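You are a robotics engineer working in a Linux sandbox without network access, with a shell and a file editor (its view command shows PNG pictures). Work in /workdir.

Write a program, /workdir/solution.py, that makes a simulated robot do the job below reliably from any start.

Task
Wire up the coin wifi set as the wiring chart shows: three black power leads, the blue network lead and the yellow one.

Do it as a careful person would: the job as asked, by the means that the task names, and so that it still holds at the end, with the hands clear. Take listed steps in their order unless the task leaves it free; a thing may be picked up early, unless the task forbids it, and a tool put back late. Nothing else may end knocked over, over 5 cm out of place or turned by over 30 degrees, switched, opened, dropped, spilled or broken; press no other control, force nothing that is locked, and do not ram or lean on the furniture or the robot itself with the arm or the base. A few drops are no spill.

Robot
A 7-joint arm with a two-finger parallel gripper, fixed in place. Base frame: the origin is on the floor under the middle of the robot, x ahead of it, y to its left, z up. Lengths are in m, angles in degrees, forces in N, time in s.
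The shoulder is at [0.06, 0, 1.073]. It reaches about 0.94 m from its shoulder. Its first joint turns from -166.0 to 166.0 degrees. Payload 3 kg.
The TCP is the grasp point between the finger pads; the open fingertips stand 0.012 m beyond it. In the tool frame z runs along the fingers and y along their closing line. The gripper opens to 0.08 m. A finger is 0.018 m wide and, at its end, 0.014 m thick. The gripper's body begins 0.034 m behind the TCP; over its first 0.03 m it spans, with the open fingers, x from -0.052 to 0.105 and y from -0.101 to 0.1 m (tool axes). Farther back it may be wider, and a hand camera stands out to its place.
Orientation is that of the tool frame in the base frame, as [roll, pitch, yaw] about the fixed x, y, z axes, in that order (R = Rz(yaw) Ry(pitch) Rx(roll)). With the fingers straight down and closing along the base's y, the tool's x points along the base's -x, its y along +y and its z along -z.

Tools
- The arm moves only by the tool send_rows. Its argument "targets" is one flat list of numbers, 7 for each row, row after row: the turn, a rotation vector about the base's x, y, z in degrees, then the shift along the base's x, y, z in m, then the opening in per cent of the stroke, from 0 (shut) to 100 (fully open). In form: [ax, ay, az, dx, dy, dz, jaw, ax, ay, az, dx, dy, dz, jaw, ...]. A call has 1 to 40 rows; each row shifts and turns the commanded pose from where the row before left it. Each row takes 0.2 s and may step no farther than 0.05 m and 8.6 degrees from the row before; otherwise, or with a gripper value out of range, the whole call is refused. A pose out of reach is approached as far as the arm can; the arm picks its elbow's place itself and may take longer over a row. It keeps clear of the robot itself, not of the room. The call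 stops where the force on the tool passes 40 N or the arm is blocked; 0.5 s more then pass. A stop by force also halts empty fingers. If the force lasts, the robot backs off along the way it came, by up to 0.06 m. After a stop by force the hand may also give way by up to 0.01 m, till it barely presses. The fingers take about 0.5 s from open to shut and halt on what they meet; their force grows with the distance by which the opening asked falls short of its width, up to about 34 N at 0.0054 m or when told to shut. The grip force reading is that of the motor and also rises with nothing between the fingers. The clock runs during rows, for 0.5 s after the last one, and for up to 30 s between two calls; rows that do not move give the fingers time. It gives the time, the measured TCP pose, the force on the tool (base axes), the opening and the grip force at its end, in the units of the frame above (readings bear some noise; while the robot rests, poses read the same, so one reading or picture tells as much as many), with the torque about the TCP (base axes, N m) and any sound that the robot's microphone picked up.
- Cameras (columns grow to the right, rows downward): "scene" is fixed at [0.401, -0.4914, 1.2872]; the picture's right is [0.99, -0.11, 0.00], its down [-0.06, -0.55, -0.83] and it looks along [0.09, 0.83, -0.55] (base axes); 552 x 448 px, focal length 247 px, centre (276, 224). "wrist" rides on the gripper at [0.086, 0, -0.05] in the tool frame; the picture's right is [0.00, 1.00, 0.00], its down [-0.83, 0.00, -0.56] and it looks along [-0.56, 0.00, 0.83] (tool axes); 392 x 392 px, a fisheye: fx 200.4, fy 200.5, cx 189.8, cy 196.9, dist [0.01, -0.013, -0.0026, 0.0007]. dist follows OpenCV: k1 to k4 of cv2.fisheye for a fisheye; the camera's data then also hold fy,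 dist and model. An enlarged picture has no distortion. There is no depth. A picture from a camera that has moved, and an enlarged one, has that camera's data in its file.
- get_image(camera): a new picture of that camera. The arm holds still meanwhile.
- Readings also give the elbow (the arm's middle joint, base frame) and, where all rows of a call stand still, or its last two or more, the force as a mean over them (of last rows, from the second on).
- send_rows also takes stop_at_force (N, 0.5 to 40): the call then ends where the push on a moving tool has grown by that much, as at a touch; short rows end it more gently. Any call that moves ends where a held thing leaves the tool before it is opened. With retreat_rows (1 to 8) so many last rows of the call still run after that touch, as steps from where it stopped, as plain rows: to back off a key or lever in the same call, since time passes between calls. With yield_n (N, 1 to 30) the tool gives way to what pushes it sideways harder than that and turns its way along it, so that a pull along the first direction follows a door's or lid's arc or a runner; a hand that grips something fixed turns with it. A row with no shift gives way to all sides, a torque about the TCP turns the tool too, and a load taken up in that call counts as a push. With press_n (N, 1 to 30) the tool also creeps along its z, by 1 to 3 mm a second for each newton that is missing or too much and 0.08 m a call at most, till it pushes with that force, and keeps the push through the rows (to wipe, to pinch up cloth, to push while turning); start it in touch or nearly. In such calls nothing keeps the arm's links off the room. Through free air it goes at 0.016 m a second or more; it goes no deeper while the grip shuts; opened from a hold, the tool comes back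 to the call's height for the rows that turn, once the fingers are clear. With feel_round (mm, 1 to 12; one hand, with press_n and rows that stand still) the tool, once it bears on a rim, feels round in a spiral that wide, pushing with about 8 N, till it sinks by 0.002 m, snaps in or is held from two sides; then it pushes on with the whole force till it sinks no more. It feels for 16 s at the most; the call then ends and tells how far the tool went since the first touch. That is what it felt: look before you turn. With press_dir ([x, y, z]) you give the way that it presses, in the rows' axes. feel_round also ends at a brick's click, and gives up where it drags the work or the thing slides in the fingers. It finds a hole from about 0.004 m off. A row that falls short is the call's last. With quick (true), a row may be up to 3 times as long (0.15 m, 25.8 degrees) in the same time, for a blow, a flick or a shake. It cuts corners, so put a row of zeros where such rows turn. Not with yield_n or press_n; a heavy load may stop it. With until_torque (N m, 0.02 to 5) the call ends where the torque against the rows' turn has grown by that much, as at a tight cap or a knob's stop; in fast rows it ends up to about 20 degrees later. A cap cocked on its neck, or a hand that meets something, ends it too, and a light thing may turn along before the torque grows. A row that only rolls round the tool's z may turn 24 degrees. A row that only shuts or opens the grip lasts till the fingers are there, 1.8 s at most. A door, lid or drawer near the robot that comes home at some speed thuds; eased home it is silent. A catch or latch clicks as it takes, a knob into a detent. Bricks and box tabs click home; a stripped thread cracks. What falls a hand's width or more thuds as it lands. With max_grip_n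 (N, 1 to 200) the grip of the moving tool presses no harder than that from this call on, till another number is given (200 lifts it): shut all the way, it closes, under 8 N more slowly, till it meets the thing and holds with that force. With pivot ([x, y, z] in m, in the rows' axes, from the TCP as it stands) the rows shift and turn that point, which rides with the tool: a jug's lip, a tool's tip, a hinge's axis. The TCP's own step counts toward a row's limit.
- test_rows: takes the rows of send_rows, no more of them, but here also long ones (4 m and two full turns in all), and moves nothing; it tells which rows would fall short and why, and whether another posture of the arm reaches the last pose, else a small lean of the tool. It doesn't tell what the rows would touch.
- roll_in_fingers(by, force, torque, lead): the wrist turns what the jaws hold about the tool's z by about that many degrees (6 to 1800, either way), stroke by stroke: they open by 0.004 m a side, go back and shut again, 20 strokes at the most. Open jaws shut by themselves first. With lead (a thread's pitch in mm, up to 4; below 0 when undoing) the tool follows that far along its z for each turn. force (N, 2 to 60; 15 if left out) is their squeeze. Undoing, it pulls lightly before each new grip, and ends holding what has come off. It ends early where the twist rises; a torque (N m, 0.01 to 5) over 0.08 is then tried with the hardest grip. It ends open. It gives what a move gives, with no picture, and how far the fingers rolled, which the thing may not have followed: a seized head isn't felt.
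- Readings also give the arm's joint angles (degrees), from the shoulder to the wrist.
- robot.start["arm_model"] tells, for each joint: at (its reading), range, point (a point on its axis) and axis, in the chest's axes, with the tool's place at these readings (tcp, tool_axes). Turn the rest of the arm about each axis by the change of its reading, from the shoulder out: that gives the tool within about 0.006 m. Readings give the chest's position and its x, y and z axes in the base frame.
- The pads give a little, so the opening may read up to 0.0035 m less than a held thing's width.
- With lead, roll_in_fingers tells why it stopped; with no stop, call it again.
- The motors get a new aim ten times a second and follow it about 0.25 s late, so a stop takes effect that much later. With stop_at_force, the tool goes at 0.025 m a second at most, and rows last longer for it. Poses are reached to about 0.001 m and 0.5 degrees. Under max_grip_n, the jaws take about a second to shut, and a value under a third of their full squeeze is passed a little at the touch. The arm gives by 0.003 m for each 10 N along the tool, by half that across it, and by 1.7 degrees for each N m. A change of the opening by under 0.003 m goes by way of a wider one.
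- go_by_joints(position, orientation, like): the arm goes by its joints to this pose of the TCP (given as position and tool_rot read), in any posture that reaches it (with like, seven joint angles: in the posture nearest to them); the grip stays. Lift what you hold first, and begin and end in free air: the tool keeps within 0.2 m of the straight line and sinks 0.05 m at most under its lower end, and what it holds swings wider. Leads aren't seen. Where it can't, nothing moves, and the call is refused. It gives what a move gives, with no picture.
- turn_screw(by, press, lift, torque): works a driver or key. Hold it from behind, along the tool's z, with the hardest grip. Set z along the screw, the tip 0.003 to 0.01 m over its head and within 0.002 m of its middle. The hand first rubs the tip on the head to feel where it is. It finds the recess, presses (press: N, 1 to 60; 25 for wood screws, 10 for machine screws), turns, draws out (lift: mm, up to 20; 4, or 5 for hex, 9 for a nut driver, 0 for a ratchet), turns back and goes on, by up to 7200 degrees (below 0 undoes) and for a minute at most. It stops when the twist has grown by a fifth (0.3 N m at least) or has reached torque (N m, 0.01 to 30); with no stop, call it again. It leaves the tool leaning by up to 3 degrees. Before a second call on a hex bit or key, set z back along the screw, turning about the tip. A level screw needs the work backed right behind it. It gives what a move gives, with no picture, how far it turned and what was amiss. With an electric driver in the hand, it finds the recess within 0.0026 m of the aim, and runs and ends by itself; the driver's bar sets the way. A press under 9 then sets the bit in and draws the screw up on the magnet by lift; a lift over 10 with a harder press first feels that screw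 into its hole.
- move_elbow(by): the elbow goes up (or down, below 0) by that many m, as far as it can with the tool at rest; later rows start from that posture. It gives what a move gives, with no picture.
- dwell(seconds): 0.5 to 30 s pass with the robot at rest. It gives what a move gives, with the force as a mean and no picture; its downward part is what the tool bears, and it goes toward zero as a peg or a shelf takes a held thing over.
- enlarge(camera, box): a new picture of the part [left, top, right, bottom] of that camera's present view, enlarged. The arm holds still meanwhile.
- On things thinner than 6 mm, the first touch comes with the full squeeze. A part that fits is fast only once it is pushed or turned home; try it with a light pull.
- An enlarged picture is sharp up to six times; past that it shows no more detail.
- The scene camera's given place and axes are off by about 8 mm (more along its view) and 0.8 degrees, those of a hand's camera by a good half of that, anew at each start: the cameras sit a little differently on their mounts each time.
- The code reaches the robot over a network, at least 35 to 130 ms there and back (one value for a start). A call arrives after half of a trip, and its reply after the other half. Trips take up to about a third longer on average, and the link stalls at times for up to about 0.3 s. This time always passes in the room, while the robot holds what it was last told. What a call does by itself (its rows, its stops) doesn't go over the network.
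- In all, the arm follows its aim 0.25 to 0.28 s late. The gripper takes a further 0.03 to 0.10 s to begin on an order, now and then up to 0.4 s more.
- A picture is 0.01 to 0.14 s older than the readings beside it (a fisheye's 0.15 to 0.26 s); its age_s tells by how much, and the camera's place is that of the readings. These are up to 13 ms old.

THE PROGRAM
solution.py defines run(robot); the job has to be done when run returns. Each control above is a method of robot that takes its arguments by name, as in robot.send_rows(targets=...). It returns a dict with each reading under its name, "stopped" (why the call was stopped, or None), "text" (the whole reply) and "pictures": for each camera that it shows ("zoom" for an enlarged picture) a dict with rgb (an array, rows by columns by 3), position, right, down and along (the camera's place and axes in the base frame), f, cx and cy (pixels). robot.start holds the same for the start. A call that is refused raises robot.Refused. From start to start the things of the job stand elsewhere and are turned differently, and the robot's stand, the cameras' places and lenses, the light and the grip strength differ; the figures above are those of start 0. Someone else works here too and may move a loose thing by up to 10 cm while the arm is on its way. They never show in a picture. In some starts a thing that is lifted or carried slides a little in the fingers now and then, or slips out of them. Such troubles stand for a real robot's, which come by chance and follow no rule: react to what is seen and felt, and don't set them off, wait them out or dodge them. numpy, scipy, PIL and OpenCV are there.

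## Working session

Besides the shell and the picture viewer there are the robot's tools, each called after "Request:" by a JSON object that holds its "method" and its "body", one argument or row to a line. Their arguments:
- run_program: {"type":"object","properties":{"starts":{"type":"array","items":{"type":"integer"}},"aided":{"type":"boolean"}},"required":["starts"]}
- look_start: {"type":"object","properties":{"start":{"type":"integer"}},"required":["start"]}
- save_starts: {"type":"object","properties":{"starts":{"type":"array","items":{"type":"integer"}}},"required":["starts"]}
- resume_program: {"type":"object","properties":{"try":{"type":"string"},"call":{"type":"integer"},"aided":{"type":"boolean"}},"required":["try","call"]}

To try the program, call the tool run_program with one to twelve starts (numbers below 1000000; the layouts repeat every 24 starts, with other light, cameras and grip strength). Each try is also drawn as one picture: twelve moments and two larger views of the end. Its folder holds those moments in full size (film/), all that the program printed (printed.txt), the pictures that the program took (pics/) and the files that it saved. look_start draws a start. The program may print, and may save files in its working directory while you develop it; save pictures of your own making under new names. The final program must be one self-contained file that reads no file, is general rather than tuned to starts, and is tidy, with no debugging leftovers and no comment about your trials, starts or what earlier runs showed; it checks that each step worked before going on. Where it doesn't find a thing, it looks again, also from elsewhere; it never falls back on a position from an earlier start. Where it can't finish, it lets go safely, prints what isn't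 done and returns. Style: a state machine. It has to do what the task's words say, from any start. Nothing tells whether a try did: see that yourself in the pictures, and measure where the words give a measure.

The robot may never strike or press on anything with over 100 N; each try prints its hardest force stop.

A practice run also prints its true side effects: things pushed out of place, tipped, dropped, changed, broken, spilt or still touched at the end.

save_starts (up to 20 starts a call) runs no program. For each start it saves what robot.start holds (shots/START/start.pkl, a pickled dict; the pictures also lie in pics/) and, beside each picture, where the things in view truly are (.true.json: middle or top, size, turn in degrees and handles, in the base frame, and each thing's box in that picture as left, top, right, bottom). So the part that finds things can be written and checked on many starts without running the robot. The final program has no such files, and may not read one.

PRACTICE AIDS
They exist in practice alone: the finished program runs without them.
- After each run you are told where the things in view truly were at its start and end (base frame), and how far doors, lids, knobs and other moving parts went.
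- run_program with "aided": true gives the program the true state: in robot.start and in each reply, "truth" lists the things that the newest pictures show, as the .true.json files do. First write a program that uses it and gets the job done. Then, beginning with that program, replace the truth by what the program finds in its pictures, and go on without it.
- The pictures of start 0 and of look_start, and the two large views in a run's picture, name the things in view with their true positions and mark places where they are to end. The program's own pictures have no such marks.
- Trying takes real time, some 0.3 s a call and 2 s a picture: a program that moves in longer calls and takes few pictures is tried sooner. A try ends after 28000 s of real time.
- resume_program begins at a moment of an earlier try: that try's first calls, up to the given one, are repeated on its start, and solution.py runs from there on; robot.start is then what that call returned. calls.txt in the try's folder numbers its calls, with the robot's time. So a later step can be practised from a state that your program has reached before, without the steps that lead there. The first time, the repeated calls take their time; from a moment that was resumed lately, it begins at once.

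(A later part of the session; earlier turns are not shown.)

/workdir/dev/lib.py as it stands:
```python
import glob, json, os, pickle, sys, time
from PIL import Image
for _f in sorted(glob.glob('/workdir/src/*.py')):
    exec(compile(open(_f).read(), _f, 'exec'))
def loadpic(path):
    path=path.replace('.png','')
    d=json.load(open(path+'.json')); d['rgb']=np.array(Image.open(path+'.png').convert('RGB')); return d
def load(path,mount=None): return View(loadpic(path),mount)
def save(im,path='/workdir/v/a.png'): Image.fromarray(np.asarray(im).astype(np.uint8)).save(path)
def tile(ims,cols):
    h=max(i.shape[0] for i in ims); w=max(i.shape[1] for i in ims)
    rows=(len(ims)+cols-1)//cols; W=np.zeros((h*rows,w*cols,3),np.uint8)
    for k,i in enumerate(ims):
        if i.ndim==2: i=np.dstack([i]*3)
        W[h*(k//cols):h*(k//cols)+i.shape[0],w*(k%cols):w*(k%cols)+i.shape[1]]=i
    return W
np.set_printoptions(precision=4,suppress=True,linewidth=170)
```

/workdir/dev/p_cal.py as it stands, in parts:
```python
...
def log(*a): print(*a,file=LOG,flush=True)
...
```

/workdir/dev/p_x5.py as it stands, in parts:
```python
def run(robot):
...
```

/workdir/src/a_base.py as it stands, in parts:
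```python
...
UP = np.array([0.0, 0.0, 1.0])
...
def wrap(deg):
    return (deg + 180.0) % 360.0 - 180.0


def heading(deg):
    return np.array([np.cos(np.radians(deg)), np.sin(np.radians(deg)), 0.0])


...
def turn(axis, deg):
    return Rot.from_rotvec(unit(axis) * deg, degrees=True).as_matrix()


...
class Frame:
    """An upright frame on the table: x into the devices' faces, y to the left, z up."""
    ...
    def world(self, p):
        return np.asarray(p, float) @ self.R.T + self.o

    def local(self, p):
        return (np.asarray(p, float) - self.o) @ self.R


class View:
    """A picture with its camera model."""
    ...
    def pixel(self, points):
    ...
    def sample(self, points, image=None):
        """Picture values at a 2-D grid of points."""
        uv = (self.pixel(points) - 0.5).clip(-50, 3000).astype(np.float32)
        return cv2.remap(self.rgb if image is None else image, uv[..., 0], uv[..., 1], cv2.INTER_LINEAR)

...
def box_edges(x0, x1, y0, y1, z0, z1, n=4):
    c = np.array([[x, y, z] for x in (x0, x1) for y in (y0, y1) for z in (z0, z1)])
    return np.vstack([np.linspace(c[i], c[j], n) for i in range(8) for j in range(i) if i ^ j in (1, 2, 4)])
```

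View /workdir/v/a.png

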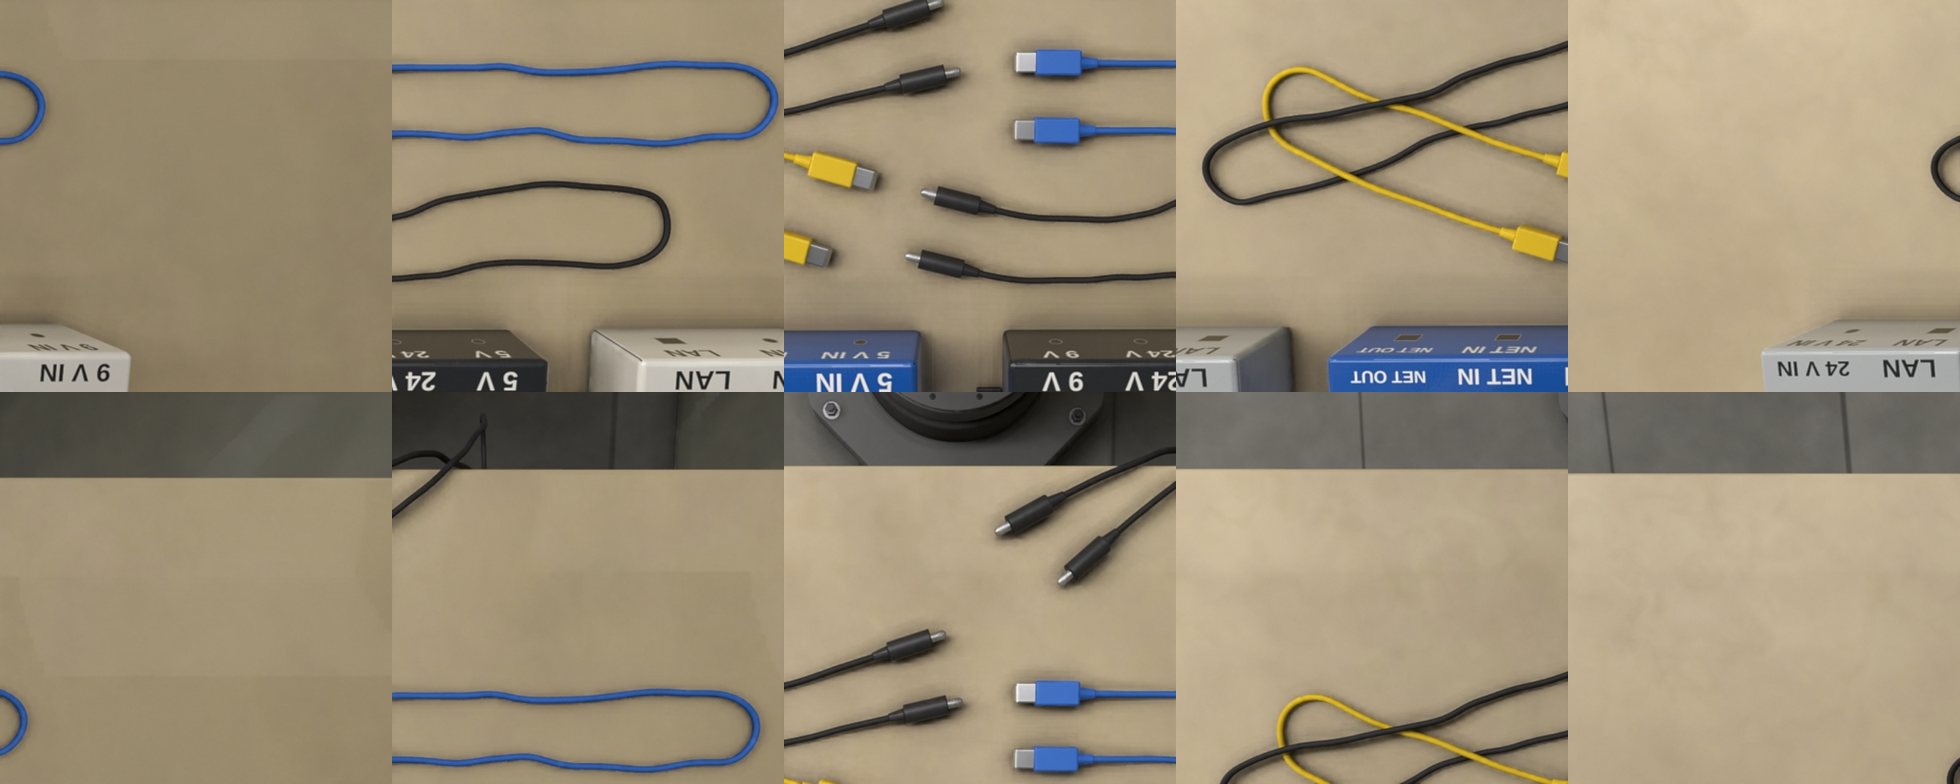

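```bash
cd /workdir && cat > dev/t8.py <<'E'
exec(open('/workdir/dev/lib.py').read())
ims=[]
for s in (24,34,46,27):
    H=pickle.load(open(f'runs/009_start{s}/hover.pkl','rb'))
    ims+=[cv2.resize(h[1]['rgb'],(300,300),interpolation=cv2.INTER_AREA) for h in H]
save(tile(ims,5))
E
python3 dev/t8.py
```

```text
(no output)
```

View /workdir/v/a.png

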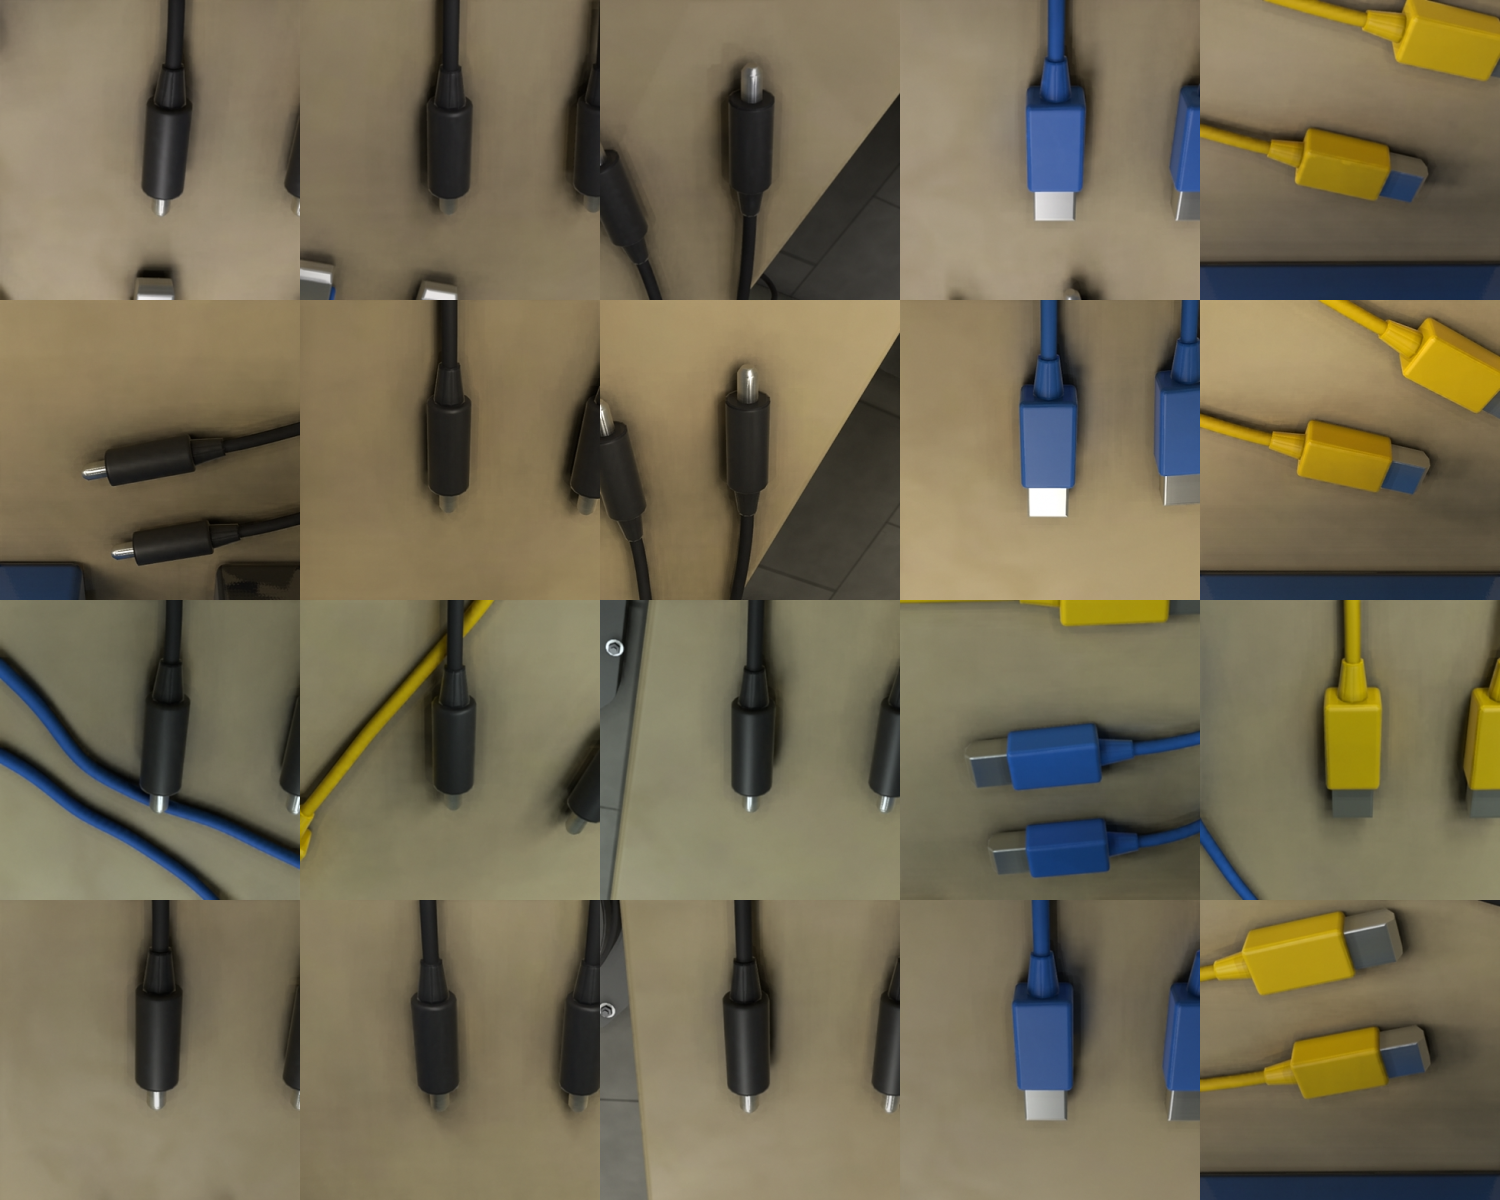

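```bash
cd /workdir && cat > src/e_sheet.py <<'E'


# ---------------------------------------------------------------- the table seen from above

TABLE_EDGE = -0.30      # the table's front edge in the row frame
CABLE_Z, PLUG_Z = 0.002, 0.006


def ramp(x, zero, one):
    return np.clip((x - zero) / (one - zero), 0, 1)


def over_wood(rgb, table, res):
    """A picture of the table divided by the bare wood's own colour and shading."""
    a = rgb.astype(np.float32) + 3
    light = np.log(a.mean(2))
    tint = cv2.GaussianBlur(np.log(a[..., 1:] / a[..., :1]), (0, 0), 1)
    level = np.percentile(light[table], 70)
    wood = table & (light > level - 0.5)
    wood &= abs(tint - np.median(tint[wood], axis=0)).max(2) < 0.10
    weight = cv2.erode(wood.astype(np.float32), np.ones((5, 5))) + 1e-6 * wood
    small = cv2.resize(np.dstack([a * weight[..., None], weight]), None, fx=0.125, fy=0.125, interpolation=cv2.INTER_AREA)
    small = cv2.GaussianBlur(small, (0, 0), 0.001 / res) + 0.02 * cv2.GaussianBlur(small, (0, 0), 0.005 / res)
    small += 1e-4 * small.mean((0, 1))
    return a / cv2.resize(small[..., :3] / (small[..., 3:] + 1e-12), a.shape[1::-1])


class Sheet:
    """Pictures from one place, laid on the table in the row frame: how black, blue and yellow each spot is."""

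    def __init__(self, views, row, lo, hi, res):
        self.lo, self.res, self.eye = np.array(lo, float), res, row.local(views[0].p)
        self.shape = tuple(np.ceil((np.array(hi) - lo) / res).astype(int))
        grid = np.dstack([self.place(np.dstack(np.indices(self.shape))), np.full(self.shape, CABLE_Z)])
        table = (grid[..., 0] > TABLE_EDGE + 0.002) & (grid[..., 0] < -0.001)
        total, weight = np.zeros(self.shape + (3,), np.float32), np.zeros(self.shape, np.float32)
        for view in views:
            uv = view.pixel(row.world(grid))
            inside = ramp(np.minimum(uv, view.rgb.shape[1::-1] - uv).min(2), 1, 25) ** 2 * table
            if np.count_nonzero(inside) > 2000:
                part = ndimage.find_objects((inside > 0).astype(int))[0]
                total[part] += inside[part][..., None] * over_wood(view.sample(row.world(grid[part])), inside[part] > 0, res)
                weight[part] += inside[part]
        self.seen = weight > 0
        self.ratio = np.where(self.seen[..., None], total / (weight[..., None] + 1e-12), 1).astype(np.float32)
        r, g, b = self.ratio.transpose(2, 0, 1)
        blue, yellow = ramp(b - r, 0.25, 0.75) * ramp(b / r, 1.8, 2.6), ramp((r + g) / 2 - b, 0.2, 0.6)
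        plain = 1 - np.maximum(ramp(b - r, 0.15, 0.35) * ramp(b / r, 1.8, 2.6), ramp((r + g) / 2 - b, 0.1, 0.3))
        dark, grey = ramp((r + g) / 2, 0.75, 0.35), ramp(b / r, 1.08, 1.25)
        self.ink = {"black": np.maximum(dark, grey * ramp(r, 0.9, 0.6)) * plain, "blue": blue, "yellow": yellow}
        self.metal = np.maximum(grey * ramp(b, 0.4, 0.7), ramp(np.minimum(r, b), 1.1, 1.3)) * (1 - yellow)
        self.thing = np.maximum(np.maximum(dark, self.metal), np.maximum(blue, yellow))

    def place(self, index):
        return self.lo + index * self.res

    def flat(self, points):
        """Where points in the room show on the sheet (x, y)."""
        points = np.asarray(points, float)
        return self.eye[:2] + (points - self.eye)[..., :2] * (self.eye[2] - CABLE_Z) / (self.eye[2] - points[..., 2:])

    def lift(self, xy, z):
        """The point at height z that shows at xy."""
        return np.r_[self.eye[:2] + (xy - self.eye[:2]) * (self.eye[2] - z) / (self.eye[2] - CABLE_Z), z]

    def at(self, image, xy):
        """Values of a layer at a 2-D grid of places."""
        k = ((xy - self.lo) / self.res).astype(np.float32)
        return cv2.remap(image, k[..., 1], k[..., 0], cv2.INTER_LINEAR)
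E
cat > dev/t9.py <<'E'
exec(open('/workdir/dev/lib.py').read())
def scan(path):
    w,P,o,yaw,m,T=pickle.load(open(path,'rb')); row=Frame(o,yaw)
    return Sheet([View(p,m) for p in P],row,(-.31,-.42),(0,.68),.0006),row,m,T
def show(sh):
    im=np.full(sh.shape+(3,),255.)
    for lay,c in ((sh.metal,(255,0,255)),(sh.ink['black'],(0,0,0)),(sh.ink['blue'],(0,80,255)),(sh.ink['yellow'],(230,180,0))):
        im=im*(1-lay[...,None])+lay[...,None]*c
    im[~sh.seen]=(200,255,200)
    return np.ascontiguousarray(im.astype(np.uint8))
if __name__=='__main__':
    ims=[];hv=[]
    for s in (24,34,46):
        t=time.time(); sh,row,m,T=scan(f'runs/009_start{s}/scan.pkl'); print(time.time()-t)
        ims.append(show(sh)[:,200:1700])
    for s in (24,34,46,27):
        sh,row,m,T=scan(f'runs/009_start{s}/scan.pkl')
        for w,z,t in pickle.load(open(f'runs/009_start{s}/hover.pkl','rb')):
            c=row.local(t['centre'])[:2]
            hv.append(show(Sheet([View(z,m)],row,c-.045,c+.045,.0003))[:300,:300])
    save(np.vstack(ims)); save(tile(hv,5),'v/b.png')
E
python3 dev/t9.py
```

```text
16.211827039718628
5.481884479522705
3.3964128494262695
```

View /workdir/v/a.png

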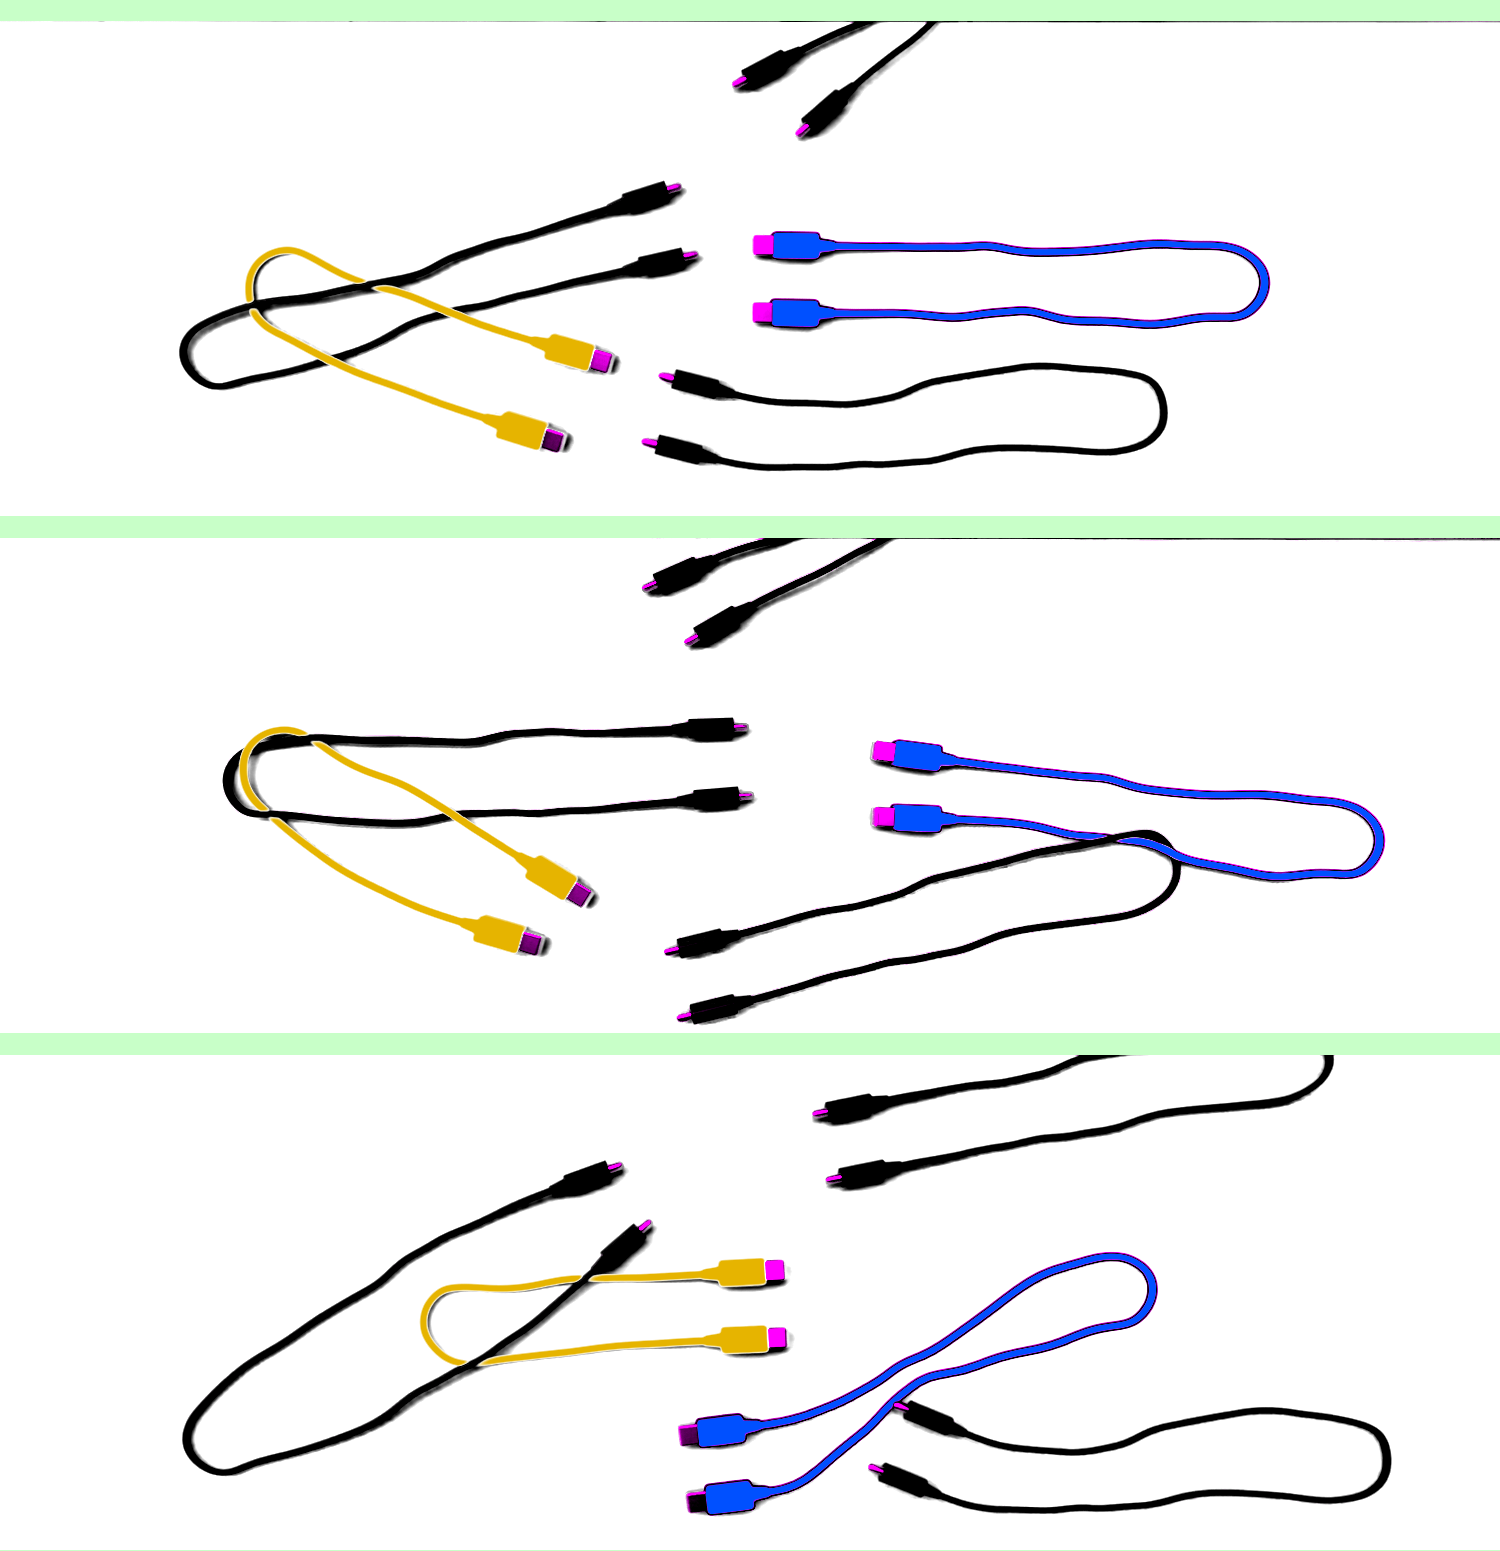

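View /workdir/v/b.png

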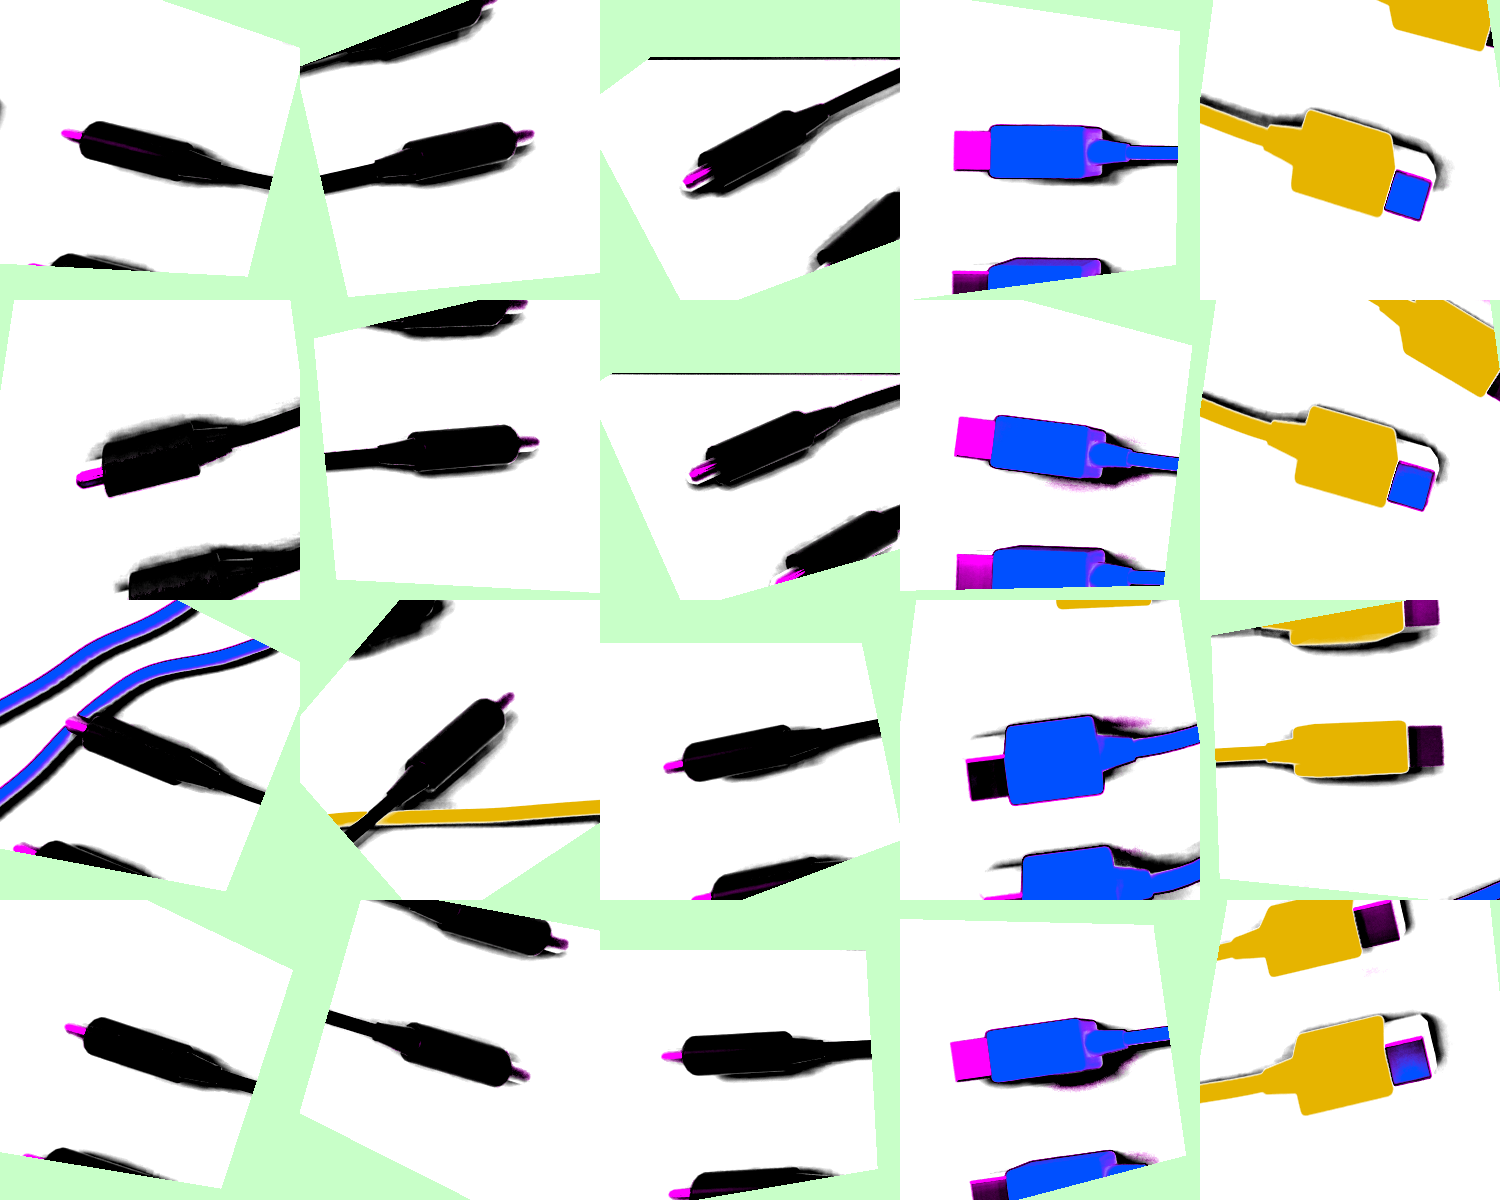

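```bash
cd /workdir && cat > dev/t10.py <<'E'
exec(open('/workdir/dev/t9.py').read().split('if __name__')[0])
np.set_printoptions(precision=2,linewidth=200)
for s,k in ((24,1),(34,0),(46,1),(27,2),(27,3)):
    w,P,o,yaw,m,T=pickle.load(open(f'runs/009_start{s}/scan.pkl','rb')); row=Frame(o,yaw)
    w,z,t=pickle.load(open(f'runs/009_start{s}/hover.pkl','rb'))[k]
    c=row.local(t['centre']); sh=Sheet([View(z,m)],row,c[:2]-.045,c[:2]+.045,.0003)
    n=heading(t['yaw']-row.yaw); d=heading(t['yaw']+90-row.yaw)
    pts=sh.flat(c+np.arange(-12,13)[:,None,None]*.001*n+np.arange(-4,5)[None,:,None]*.001*d)
    q=sh.at(sh.ratio,pts).mean(1)
    print(s,k); print(' r  ',q[:,0]); print(' b/r',q[:,2]/q[:,0])
E
python3 dev/t10.py
```

```text
24 1
 r   [1.01 1.01 1.   1.   0.96 0.87 0.84 0.54 0.33 0.34 0.36 0.34 0.34 0.31 0.29 0.28 0.28 0.27 0.33 0.22 0.26 0.48 0.67 0.82 0.9 ]
 b/r [1.   1.   0.99 0.98 0.99 1.   1.   1.1  1.26 1.34 1.38 1.4  1.39 1.4  1.4  1.36 1.28 1.19 1.02 0.87 0.94 1.   1.02 1.01 1.01]
34 0
 r   [1.04 1.01 0.99 0.97 0.94 0.44 0.25 0.25 0.28 0.32 0.38 0.45 0.51 0.48 0.41 0.37 0.35 0.33 0.32 0.32 0.34 0.46 0.58 0.66 0.74]
 b/r [1.   1.   1.   0.99 1.   1.12 1.5  1.53 1.44 1.36 1.36 1.35 1.34 1.33 1.29 1.22 1.18 1.14 1.1  1.03 0.94 0.98 1.   1.   0.99]
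46 1
 r   [0.98 0.96 0.95 0.9  0.82 0.8  0.55 0.36 0.35 0.37 0.37 0.36 0.32 0.29 0.28 0.26 0.26 0.36 0.34 0.36 0.5  0.62 0.67 0.76 0.84]
 b/r [1.   1.   1.   1.01 1.02 1.03 1.09 1.27 1.33 1.37 1.39 1.4  1.4  1.34 1.23 1.22 1.11 0.83 0.8  0.88 0.92 0.95 0.96 0.98 1.  ]
27 2
 r   [0.93 0.91 0.82 0.65 0.37 0.33 0.28 0.25 0.25 0.28 0.33 0.46 0.6  0.51 0.36 0.29 0.3  0.68 0.87 0.91 0.95 0.97 0.97 0.98 0.98]
 b/r [1.01 1.   1.02 1.03 0.99 0.95 1.07 1.21 1.28 1.33 1.32 1.32 1.32 1.32 1.3  1.26 1.16 1.04 1.02 1.   1.   1.   1.   1.   1.01]
27 3
 r   [0.83 0.71 0.51 0.3  0.28 0.26 0.4  0.51 0.51 0.51 0.51 0.52 0.52 0.52 0.52 0.52 0.52 0.52 0.52 0.53 0.6  0.86 0.9  0.96 0.97]
 b/r [1.06 1.09 1.14 1.17 1.21 3.82 3.66 3.08 3.06 3.04 3.01 2.98 2.98 2.95 2.94 2.92 2.91 2.89 2.87 2.99 1.99 0.98 0.97 0.97 0.98]
```

```bash
cd /workdir && cat > src/e_sheet.py <<'E'


# ---------------------------------------------------------------- the table seen from above

TABLE_EDGE = -0.30      # the table's front edge in the row frame
CABLE_Z, PLUG_Z = 0.002, 0.006


def ramp(x, zero, one):
    return np.clip((x - zero) / (one - zero), 0, 1)


def over_wood(rgb, table, res):
    """A picture of the table divided by the bare wood's own colour and shading."""
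    a = rgb.astype(np.float32) + 3
    small = cv2.resize(np.dstack([a, table.astype(np.float32)]), None, fx=0.25, fy=0.25, interpolation=cv2.INTER_AREA)
    light, tint, wood = np.log(small[..., 1]), np.log(small[..., 1:3] / small[..., :1]), small[..., 3] > 0.99
    if wood.any():
        wood &= light > np.percentile(light[wood], 70) - 0.5
        wood &= abs(tint - np.median(tint[wood], axis=0)).max(2) < 0.10
    small *= (cv2.erode(wood.astype(np.float32), np.ones((3, 3))) + 1e-4 * wood)[..., None]
    small = cv2.GaussianBlur(small, (0, 0), 0.002 / res) + 0.02 * cv2.GaussianBlur(small, (0, 0), 0.008 / res)
    small += 1e-4 * small.mean((0, 1)) + 1e-12
    return a / cv2.resize(small[..., :3] / small[..., 3:], a.shape[1::-1])


class Sheet:
    """Enlarged pictures from one place, laid on the table in the row frame and sorted by colour."""

    def __init__(self, views, row, lo, hi, res):
        self.lo, self.res, self.eye = np.array(lo, float), res, row.local(views[0].p)
        self.shape = tuple(int(n) for n in np.ceil((np.array(hi) - lo) / res))
        x = self.lo[0] + np.arange(self.shape[0])[:, None] * res
        table = ((x > TABLE_EDGE + 0.003) & (x < -0.001)).astype(np.float32)
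        total, weight = np.zeros(self.shape + (3,), np.float32), np.zeros(self.shape, np.float32)
        for view in views:
            lens = np.array([[view.f, 0, view.cx - 0.5], [0, view.fy, view.cy - 0.5], [0, 0, 1]])
            H = lens @ view.R.T @ np.c_[row.R[:, 1] * res, row.R[:, 0] * res, row.world([*lo, CABLE_Z]) - view.p]
            fade = np.outer(*(ramp(np.minimum(np.arange(n), np.arange(n)[::-1]), 1, 25) for n in view.rgb.shape[:2]))
            rgb, inside = (cv2.warpPerspective(image, H, self.shape[::-1], flags=cv2.INTER_LINEAR | cv2.WARP_INVERSE_MAP)
                           for image in (view.rgb, fade.astype(np.float32)))
            inside *= table
            left, top, width, height = cv2.boundingRect((inside > 0).view(np.uint8))
            if min(width, height) > 24:
                part = np.s_[top:top + height, left:left + width]
                total[part] += inside[part][..., None] * over_wood(rgb[part], inside[part] > 0, res)
                weight[part] += inside[part]
        self.seen = (weight > 0).astype(np.float32)
        r, g, b = cv2.split((total + 1e-9) / (weight[..., None] + 1e-9))
        cool, warm = ramp(b / r, 1.7, 2.3), (r + g) / 2 - b
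        blue, yellow = ramp(b - r, 0.1, 0.5) * cool, ramp(warm, 0.15, 0.55)
        dark, grey = ramp(g, 0.8, 0.45), ramp(b / r, 1.02, 1.22)
        plain = 1 - np.maximum(cool, ramp(warm, 0.1, 0.3))
        black = np.maximum(dark * (0.35 + 0.65 * grey), ramp(b / r, 1.15, 1.3) * ramp(r, 0.9, 0.6)) * plain
        self.ink = {"black": black, "blue": blue, "yellow": yellow}
        self.metal = np.maximum(grey * ramp(b, 0.45, 0.7), ramp(np.minimum(r, b), 1.1, 1.3)) * (1 - yellow)
        self.thing = np.maximum(np.maximum(black, self.metal), np.maximum(blue, yellow))

    def place(self, index):
        return self.lo + np.asarray(index) * self.res

    def flat(self, points):
        """Where points in the room show on the sheet (x, y)."""
        points = np.asarray(points, float)
        return self.eye[:2] + (points - self.eye)[..., :2] * (self.eye[2] - CABLE_Z) / (self.eye[2] - points[..., 2:])

    def lift(self, xy, z):
        """The point at height z that shows at xy."""
        return np.r_[self.eye[:2] + (xy - self.eye[:2]) * (self.eye[2] - z) / (self.eye[2] - CABLE_Z), z]

    def at(self, layer, xy):
        """Values of a layer at a 2-D grid of places."""
        k = ((xy - self.lo) / self.res).astype(np.float32)
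        return cv2.remap(layer, k[..., 1], k[..., 0], cv2.INTER_LINEAR)


# ---------------------------------------------------------------- plugs

def barrel(x0, r0, x1, r1):
    t = np.arange(12) * np.pi / 6
    return np.vstack([np.c_[np.full(12, x), r * np.cos(t), r * np.sin(t)] for x, r in ((x0, r0), (x1, r1))])


def block(x0, x1, y, z):
    return box_edges(x0, x1, -y, y, -z, z, n=2)


# Each kind's tip, body and boot about the plug's middle, with x towards the tip.
SHAPES = {
    "power": (barrel(0.0135, 0.0027, 0.022, 0.0025), barrel(-0.0135, 0.006, 0.0135, 0.006),
              barrel(-0.023, 0.003, -0.0135, 0.0044)),
    "net": (block(0.013, 0.025, 0.0058, 0.004), block(-0.015, 0.013, 0.0075, 0.006),
            barrel(-0.025, 0.003, -0.015, 0.0044)),
}
KIND = {"black": "power", "blue": "net", "yellow": "net"}
HALF_WIDTH = {"power": 0.006, "net": 0.0075}
HALF_LENGTH = {"power": 0.023, "net": 0.025}


class Plug:
    """A plug's middle and the way that its tip points, in the row frame."""

    def __init__(self, colour, p, yaw, score=0.0):
        self.colour, self.kind, self.p, self.yaw, self.score = colour, KIND[colour], np.array(p, float), wrap(yaw), score

    def parts(self):
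        return [self.p + shape @ turn(UP, self.yaw).T for shape in SHAPES[self.kind]]

    def axis(self, back=0.013, ahead=0.013):
        return self.p + np.linspace(-back, ahead, 9)[:, None] * heading(self.yaw)

    def rear(self):
        return self.p - HALF_LENGTH[self.kind] * heading(self.yaw)

    def offset(self, other):
        """How far the ends of two plugs lie from each other."""
        return np.linalg.norm(self.axis() - other.axis(), axis=1).max()


def stencil(sheet, plug):
    """Masks of a plug's tip, its coloured part and the rim round it as the sheet shows them, along its own axes."""
    half = np.round(np.array([0.040, 0.022]) / sheet.res).astype(int)
    masks = []
    for part in plug.parts():
        k = (sheet.flat(part) - sheet.flat(plug.p)) @ turn(UP, plug.yaw)[:2, :2] / sheet.res + half
        fine = np.zeros(3 * (2 * half + 1), np.uint8)
        cv2.fillConvexPoly(fine, cv2.convexHull(np.round(3 * k[:, ::-1] + 1).astype(np.int32)), 1)
        masks.append(cv2.resize(fine.astype(np.float32), None, fx=1 / 3, fy=1 / 3, interpolation=cv2.INTER_AREA))
    tip, body, boot = masks
    solid = np.maximum(body, boot)
    away = cv2.distanceTransform((np.maximum(solid, tip) < 0.5).astype(np.uint8), cv2.DIST_L2, 3) * sheet.res
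    u, v = (np.indices(tip.shape) - half[:, None, None]) * sheet.res
    rim = (away < 0.0035) * (1 - np.maximum(solid, tip)) * (u > u[boot > 0.5].min() + 0.001)
    return tip * (1 - solid), solid, rim.astype(np.float32), u, v


def fit_plug(sheet, plug, reach=0.008, swing=18):
    """The plug moved to where its outline fits the sheet best, with a score from 0 to about 1."""
    ink = sheet.ink[plug.colour]
    for shift, angles in ((reach, np.arange(-swing, swing + 1, 6)), (0.003, np.arange(-4, 5, 1.0))):
        tip, solid, rim, u, v = stencil(sheet, plug)
        middle, n = sheet.flat(plug.p), int(shift / sheet.res)
        grid = (np.dstack(np.indices(np.add(tip.shape, 2 * n))) - np.array(tip.shape) // 2 - n) * sheet.res
        fits = []
        for angle in angles:
            xy = middle + grid @ turn(UP, plug.yaw + angle)[:2, :2].T
            fit = cv2.matchTemplate(sheet.at(ink, xy), solid - 0.9 * rim, cv2.TM_CCORR) / solid.sum()
            if plug.kind == "power":
                fit += 0.2 * cv2.matchTemplate(sheet.at(sheet.metal, xy), tip / tip.sum(), cv2.TM_CCORR)
            fits.append(fit)
        fits = np.array(fits)
        weight = np.maximum(fits - fits.max() + 0.01, 0)
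        a, i, j = ndimage.center_of_mass(weight)
        yaw = plug.yaw + np.interp(a, np.arange(len(angles)), angles)
        middle = middle + turn(UP, yaw)[:2, :2] @ (np.array([i, j]) - n) * sheet.res
        plug = Plug(plug.colour, sheet.lift(middle, plug.p[2]), yaw)
    xy = middle + np.dstack([u, v]) @ turn(UP, plug.yaw)[:2, :2].T
    colour, metal = sheet.at(ink, xy), sheet.at(sheet.metal, xy)

    def share(layer, mask):
        return float((layer * mask).sum() / (mask.sum() + 1e-6))

    flanks = [share(colour, solid * (side * v > 0.003) * (end * u > 0)) for side in (-1, 1) for end in (-1, 1)]
    plug.score = (0.6 * share(colour, solid) + 0.4 * np.sort(flanks)[:2].mean() - 0.4 * share(colour, rim)
                  - 0.3 * share(colour, rim * (u > 0.014)) + 0.5 * min(share(metal, tip), 0.4)
                  - 0.6 * (1 - share(colour, solid * (u < -0.017))) - 0.1)
    return plug


def find_plugs(sheet, colour, count, taken=()):
    """Up to count loose plugs of a colour, the clearest first; taken are plugs already known."""
    step = 0.0012 / sheet.res
    ink = cv2.resize(sheet.ink[colour], None, fx=1 / step, fy=1 / step, interpolation=cv2.INTER_AREA)
    grid, width = (np.dstack(np.indices((31, 31))) - 15) * 0.0012, HALF_WIDTH[KIND[colour]]
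    best, way = np.zeros_like(ink), np.zeros_like(ink)
    for yaw in range(0, 180, 15):
        u, v = abs(grid @ turn(UP, yaw)[:2, :2]).transpose(2, 0, 1)
        core = (u < 0.013) & (v < width - 0.0005)
        rim = (u < 0.013) & (v > width + 0.001) & (v < width + 0.005)
        fit = cv2.filter2D(ink, -1, (core / core.sum() - 0.5 * rim / rim.sum()).astype(np.float32))
        way[fit > best], best = yaw, np.maximum(best, fit)
    peaks = np.argwhere((best == cv2.dilate(best, np.ones((9, 9)))) & (best > 0.4))
    fits = []
    for i, j in sorted(peaks, key=lambda k: -best[tuple(k)])[:2 * count + len(taken) + 4]:
        p = sheet.lift(sheet.place((np.array([i, j]) + 0.5) * step), PLUG_Z)
        fits += [fit_plug(sheet, Plug(colour, p, way[i, j] + flip)) for flip in (0, 180)]
    found = []
    for plug in sorted(fits, key=lambda f: -f.score):
        others = [sheet.flat(other.axis(0.02, 0.016)) for other in (*taken, *found)]
        if plug.score > 0.35 and all(cKDTree(o).query(sheet.flat(plug.axis(0.008, 0.008)))[0].min() > 0.007 for o in others):
            found.append(plug)
    return found[:count]
E
cat > dev/t10.py <<'E'
exec(open('/workdir/dev/t9.py').read().split('if __name__')[0])
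def err(p,T,row):
    T=[t for t in T if 'plug' in t['name']]
    t=min(T,key=lambda t:np.linalg.norm(row.local(t['centre'])-p.p))
    d=(p.p-row.local(t['centre']))@turn(UP,p.yaw)*1000
    return f"{p.colour[:3]} {p.score:.2f} ({d[0]:.1f},{d[1]:.1f},{wrap(p.yaw+row.yaw-t['yaw']-90):.0f})"
if __name__=='__main__':
  for s in (24,34,46,27):
    t=time.time(); sh,row,m,T=scan(f'runs/009_start{s}/scan.pkl'); t1=time.time()
    P=find_plugs(sh,'black',8)+find_plugs(sh,'blue',3)+find_plugs(sh,'yellow',3)
    print(s,round(t1-t,2),round(time.time()-t1,2),*[err(p,T,row) for p in P])
    o=[]
    for w,z,t in pickle.load(open(f'runs/009_start{s}/hover.pkl','rb')):
        c=row.local(t['centre']); p=min(P,key=lambda p:np.linalg.norm(p.p-c))
        o.append(err(fit_plug(Sheet([View(z,m)],row,c[:2]-.06,c[:2]+.06,.0004),p),T,row))
    print('    hover',*o)
E
python3 dev/t10.py
```

```text
24 11.02 7.0 bla 0.76 (0.9,1.9,0) bla 0.70 (1.0,1.4,-1) bla 0.67 (-0.8,-1.6,1) bla 0.64 (-1.3,-1.7,1) bla 0.56 (1.3,1.1,179) bla 0.53 (1.4,0.5,179) blu 0.84 (-0.2,1.7,1) blu 0.82 (-0.9,1.4,1) yel 0.84 (-2.4,-1.8,-0) yel 0.83 (-2.5,-1.8,-1)
    hover bla 0.71 (-0.2,0.6,-1) bla 0.73 (-1.6,-0.9,0) bla 0.62 (0.5,0.2,179) blu 0.70 (-2.3,0.3,0) yel 0.84 (-2.3,0.1,0)
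34 3.15 5.91 bla 0.74 (0.2,-0.1,-0) bla 0.71 (0.1,-0.1,-1) bla 0.64 (0.0,0.2,0) bla 0.61 (-0.4,-0.7,0) bla 0.54 (-0.1,-0.3,179) bla 0.53 (-0.6,0.3,179) blu 0.76 (-2.0,0.5,-0) blu 0.75 (-2.6,0.0,0) yel 0.89 (-2.2,-0.3,0) yel 0.84 (-2.7,0.8,-1)
    hover bla 0.65 (-0.9,-0.9,1) bla 0.74 (0.1,0.2,0) bla 0.70 (-1.8,0.4,179) blu 0.77 (-2.5,-0.7,-0) yel 0.83 (-1.6,1.9,-0)
46 0.76 7.43 bla 0.71 (0.5,0.8,-0) bla 0.67 (1.3,0.7,-1) bla 0.62 (-0.2,-0.0,1) bla 0.58 (-0.4,0.9,-2) bla 0.57 (-0.2,0.6,-1) bla 0.55 (-0.4,-0.3,1) blu 0.92 (-0.4,0.2,0) blu 0.91 (-0.3,0.8,1) yel 0.89 (-1.9,-0.4,-0) yel 0.89 (-2.1,-0.5,-0)
    hover bla 0.69 (0.3,0.3,0) bla 0.62 (-1.5,0.2,1) bla 0.71 (-0.4,0.4,-1) blu 0.84 (-0.5,-0.9,0) yel 0.79 (-3.2,0.4,1)
27 0.59 5.02 bla 0.68 (1.2,1.0,0) bla 0.67 (1.3,1.5,-1) bla 0.67 (-1.5,-1.2,-0) bla 0.66 (-1.7,-1.4,-0) bla 0.60 (1.7,1.6,-1) bla 0.58 (1.4,1.5,-1) blu 0.75 (-0.4,0.1,1) blu 0.74 (-0.8,0.5,0) yel 0.73 (-5.6,-0.8,-0) yel 0.71 (-5.8,-0.5,0)
    hover bla 0.68 (-0.1,0.8,-0) bla 0.83 (-1.7,-0.4,-1) bla 0.68 (-0.4,1.2,-1) blu 0.78 (-1.3,0.2,0) yel 0.78 (-1.9,0.1,-0)
```

```bash
cd /workdir && cat > dev/t11.py <<'E'
exec(open('/workdir/dev/t9.py').read().split('if __name__')[0])
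import cProfile,pstats
if len(sys.argv)>1: cv2.setNumThreads(1)
for k in range(2):
    t=time.time(); c=time.process_time(); sh,row,m,T=scan(f'runs/009_start27/scan.pkl'); print(time.time()-t,time.process_time()-c)
cProfile.run("P=find_plugs(sh,'black',6)+find_plugs(sh,'blue',2)+find_plugs(sh,'yellow',2)",'/tmp/p')
pstats.Stats('/tmp/p').sort_stats('tottime').print_stats(6)
def draw(sh,P,im):
    for p in P:
        for part in p.parts():
            k=(sh.flat(part)-sh.lo)/sh.res
            cv2.polylines(im,[cv2.convexHull(np.round(k[:,::-1]*8).astype(np.int32))],True,(255,0,0),1,cv2.LINE_AA,3)
    return im
ims=[]
for s,k in ((27,4),(24,3),(46,4),(46,3),(27,1),(34,0),(34,2),(46,0)):
    sh,row,m,T=scan(f'runs/009_start{s}/scan.pkl')
    w,z,t=pickle.load(open(f'runs/009_start{s}/hover.pkl','rb'))[k]
    c=row.local(t['centre']); v=View(z,m); h=Sheet([v],row,c[:2]-.06,c[:2]+.06,.0004)
    col='black' if 'power' in t['name'] else t['name'].split()[0]
    p=find_plugs(h,col,1)[0]; im=v.rgb.copy()
    for part in p.parts(): cv2.polylines(im,[cv2.convexHull(np.round(v.pixel(row.world(part))*8-4).astype(np.int32))],True,(255,0,0),1,cv2.LINE_AA,3)
    ims.append(im)
save(tile(ims,4))
E
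python3 dev/t11.py 1 | grep -v '^$' | cut -c1-150; free -m; uptime
```

```text
2.8511011600494385 2.8464857200000004
1.0553691387176514 1.0156039849999998
Mon Dec 21 18:11:45 2026    /tmp/p
         28426 function calls in 4.336 seconds
   Ordered by: internal time
   List reduced from 126 to 6 due to restriction <6>
   ncalls  tottime  percall  cumtime  percall filename:lineno(function)
      608    2.125    0.003    2.125    0.003 {matchTemplate}
       36    1.703    0.047    1.703    0.047 {filter2D}
       24    0.125    0.005    2.575    0.107 /workdir/src/e_sheet.py:137(fit_plug)
      656    0.098    0.000    0.098    0.000 {remap}
      656    0.076    0.000    0.183    0.000 /workdir/src/e_sheet.py:71(at)
        3    0.035    0.012    4.336    1.445 /workdir/src/e_sheet.py:170(find_plugs)
               total        used        free      shared  buff/cache   available
Mem:            3991         295        3611          13         303        3695
Swap:              0           0           0
 18:11:58 up  1:00,  0 users,  load average: 0.60, 0.40, 0.25
```

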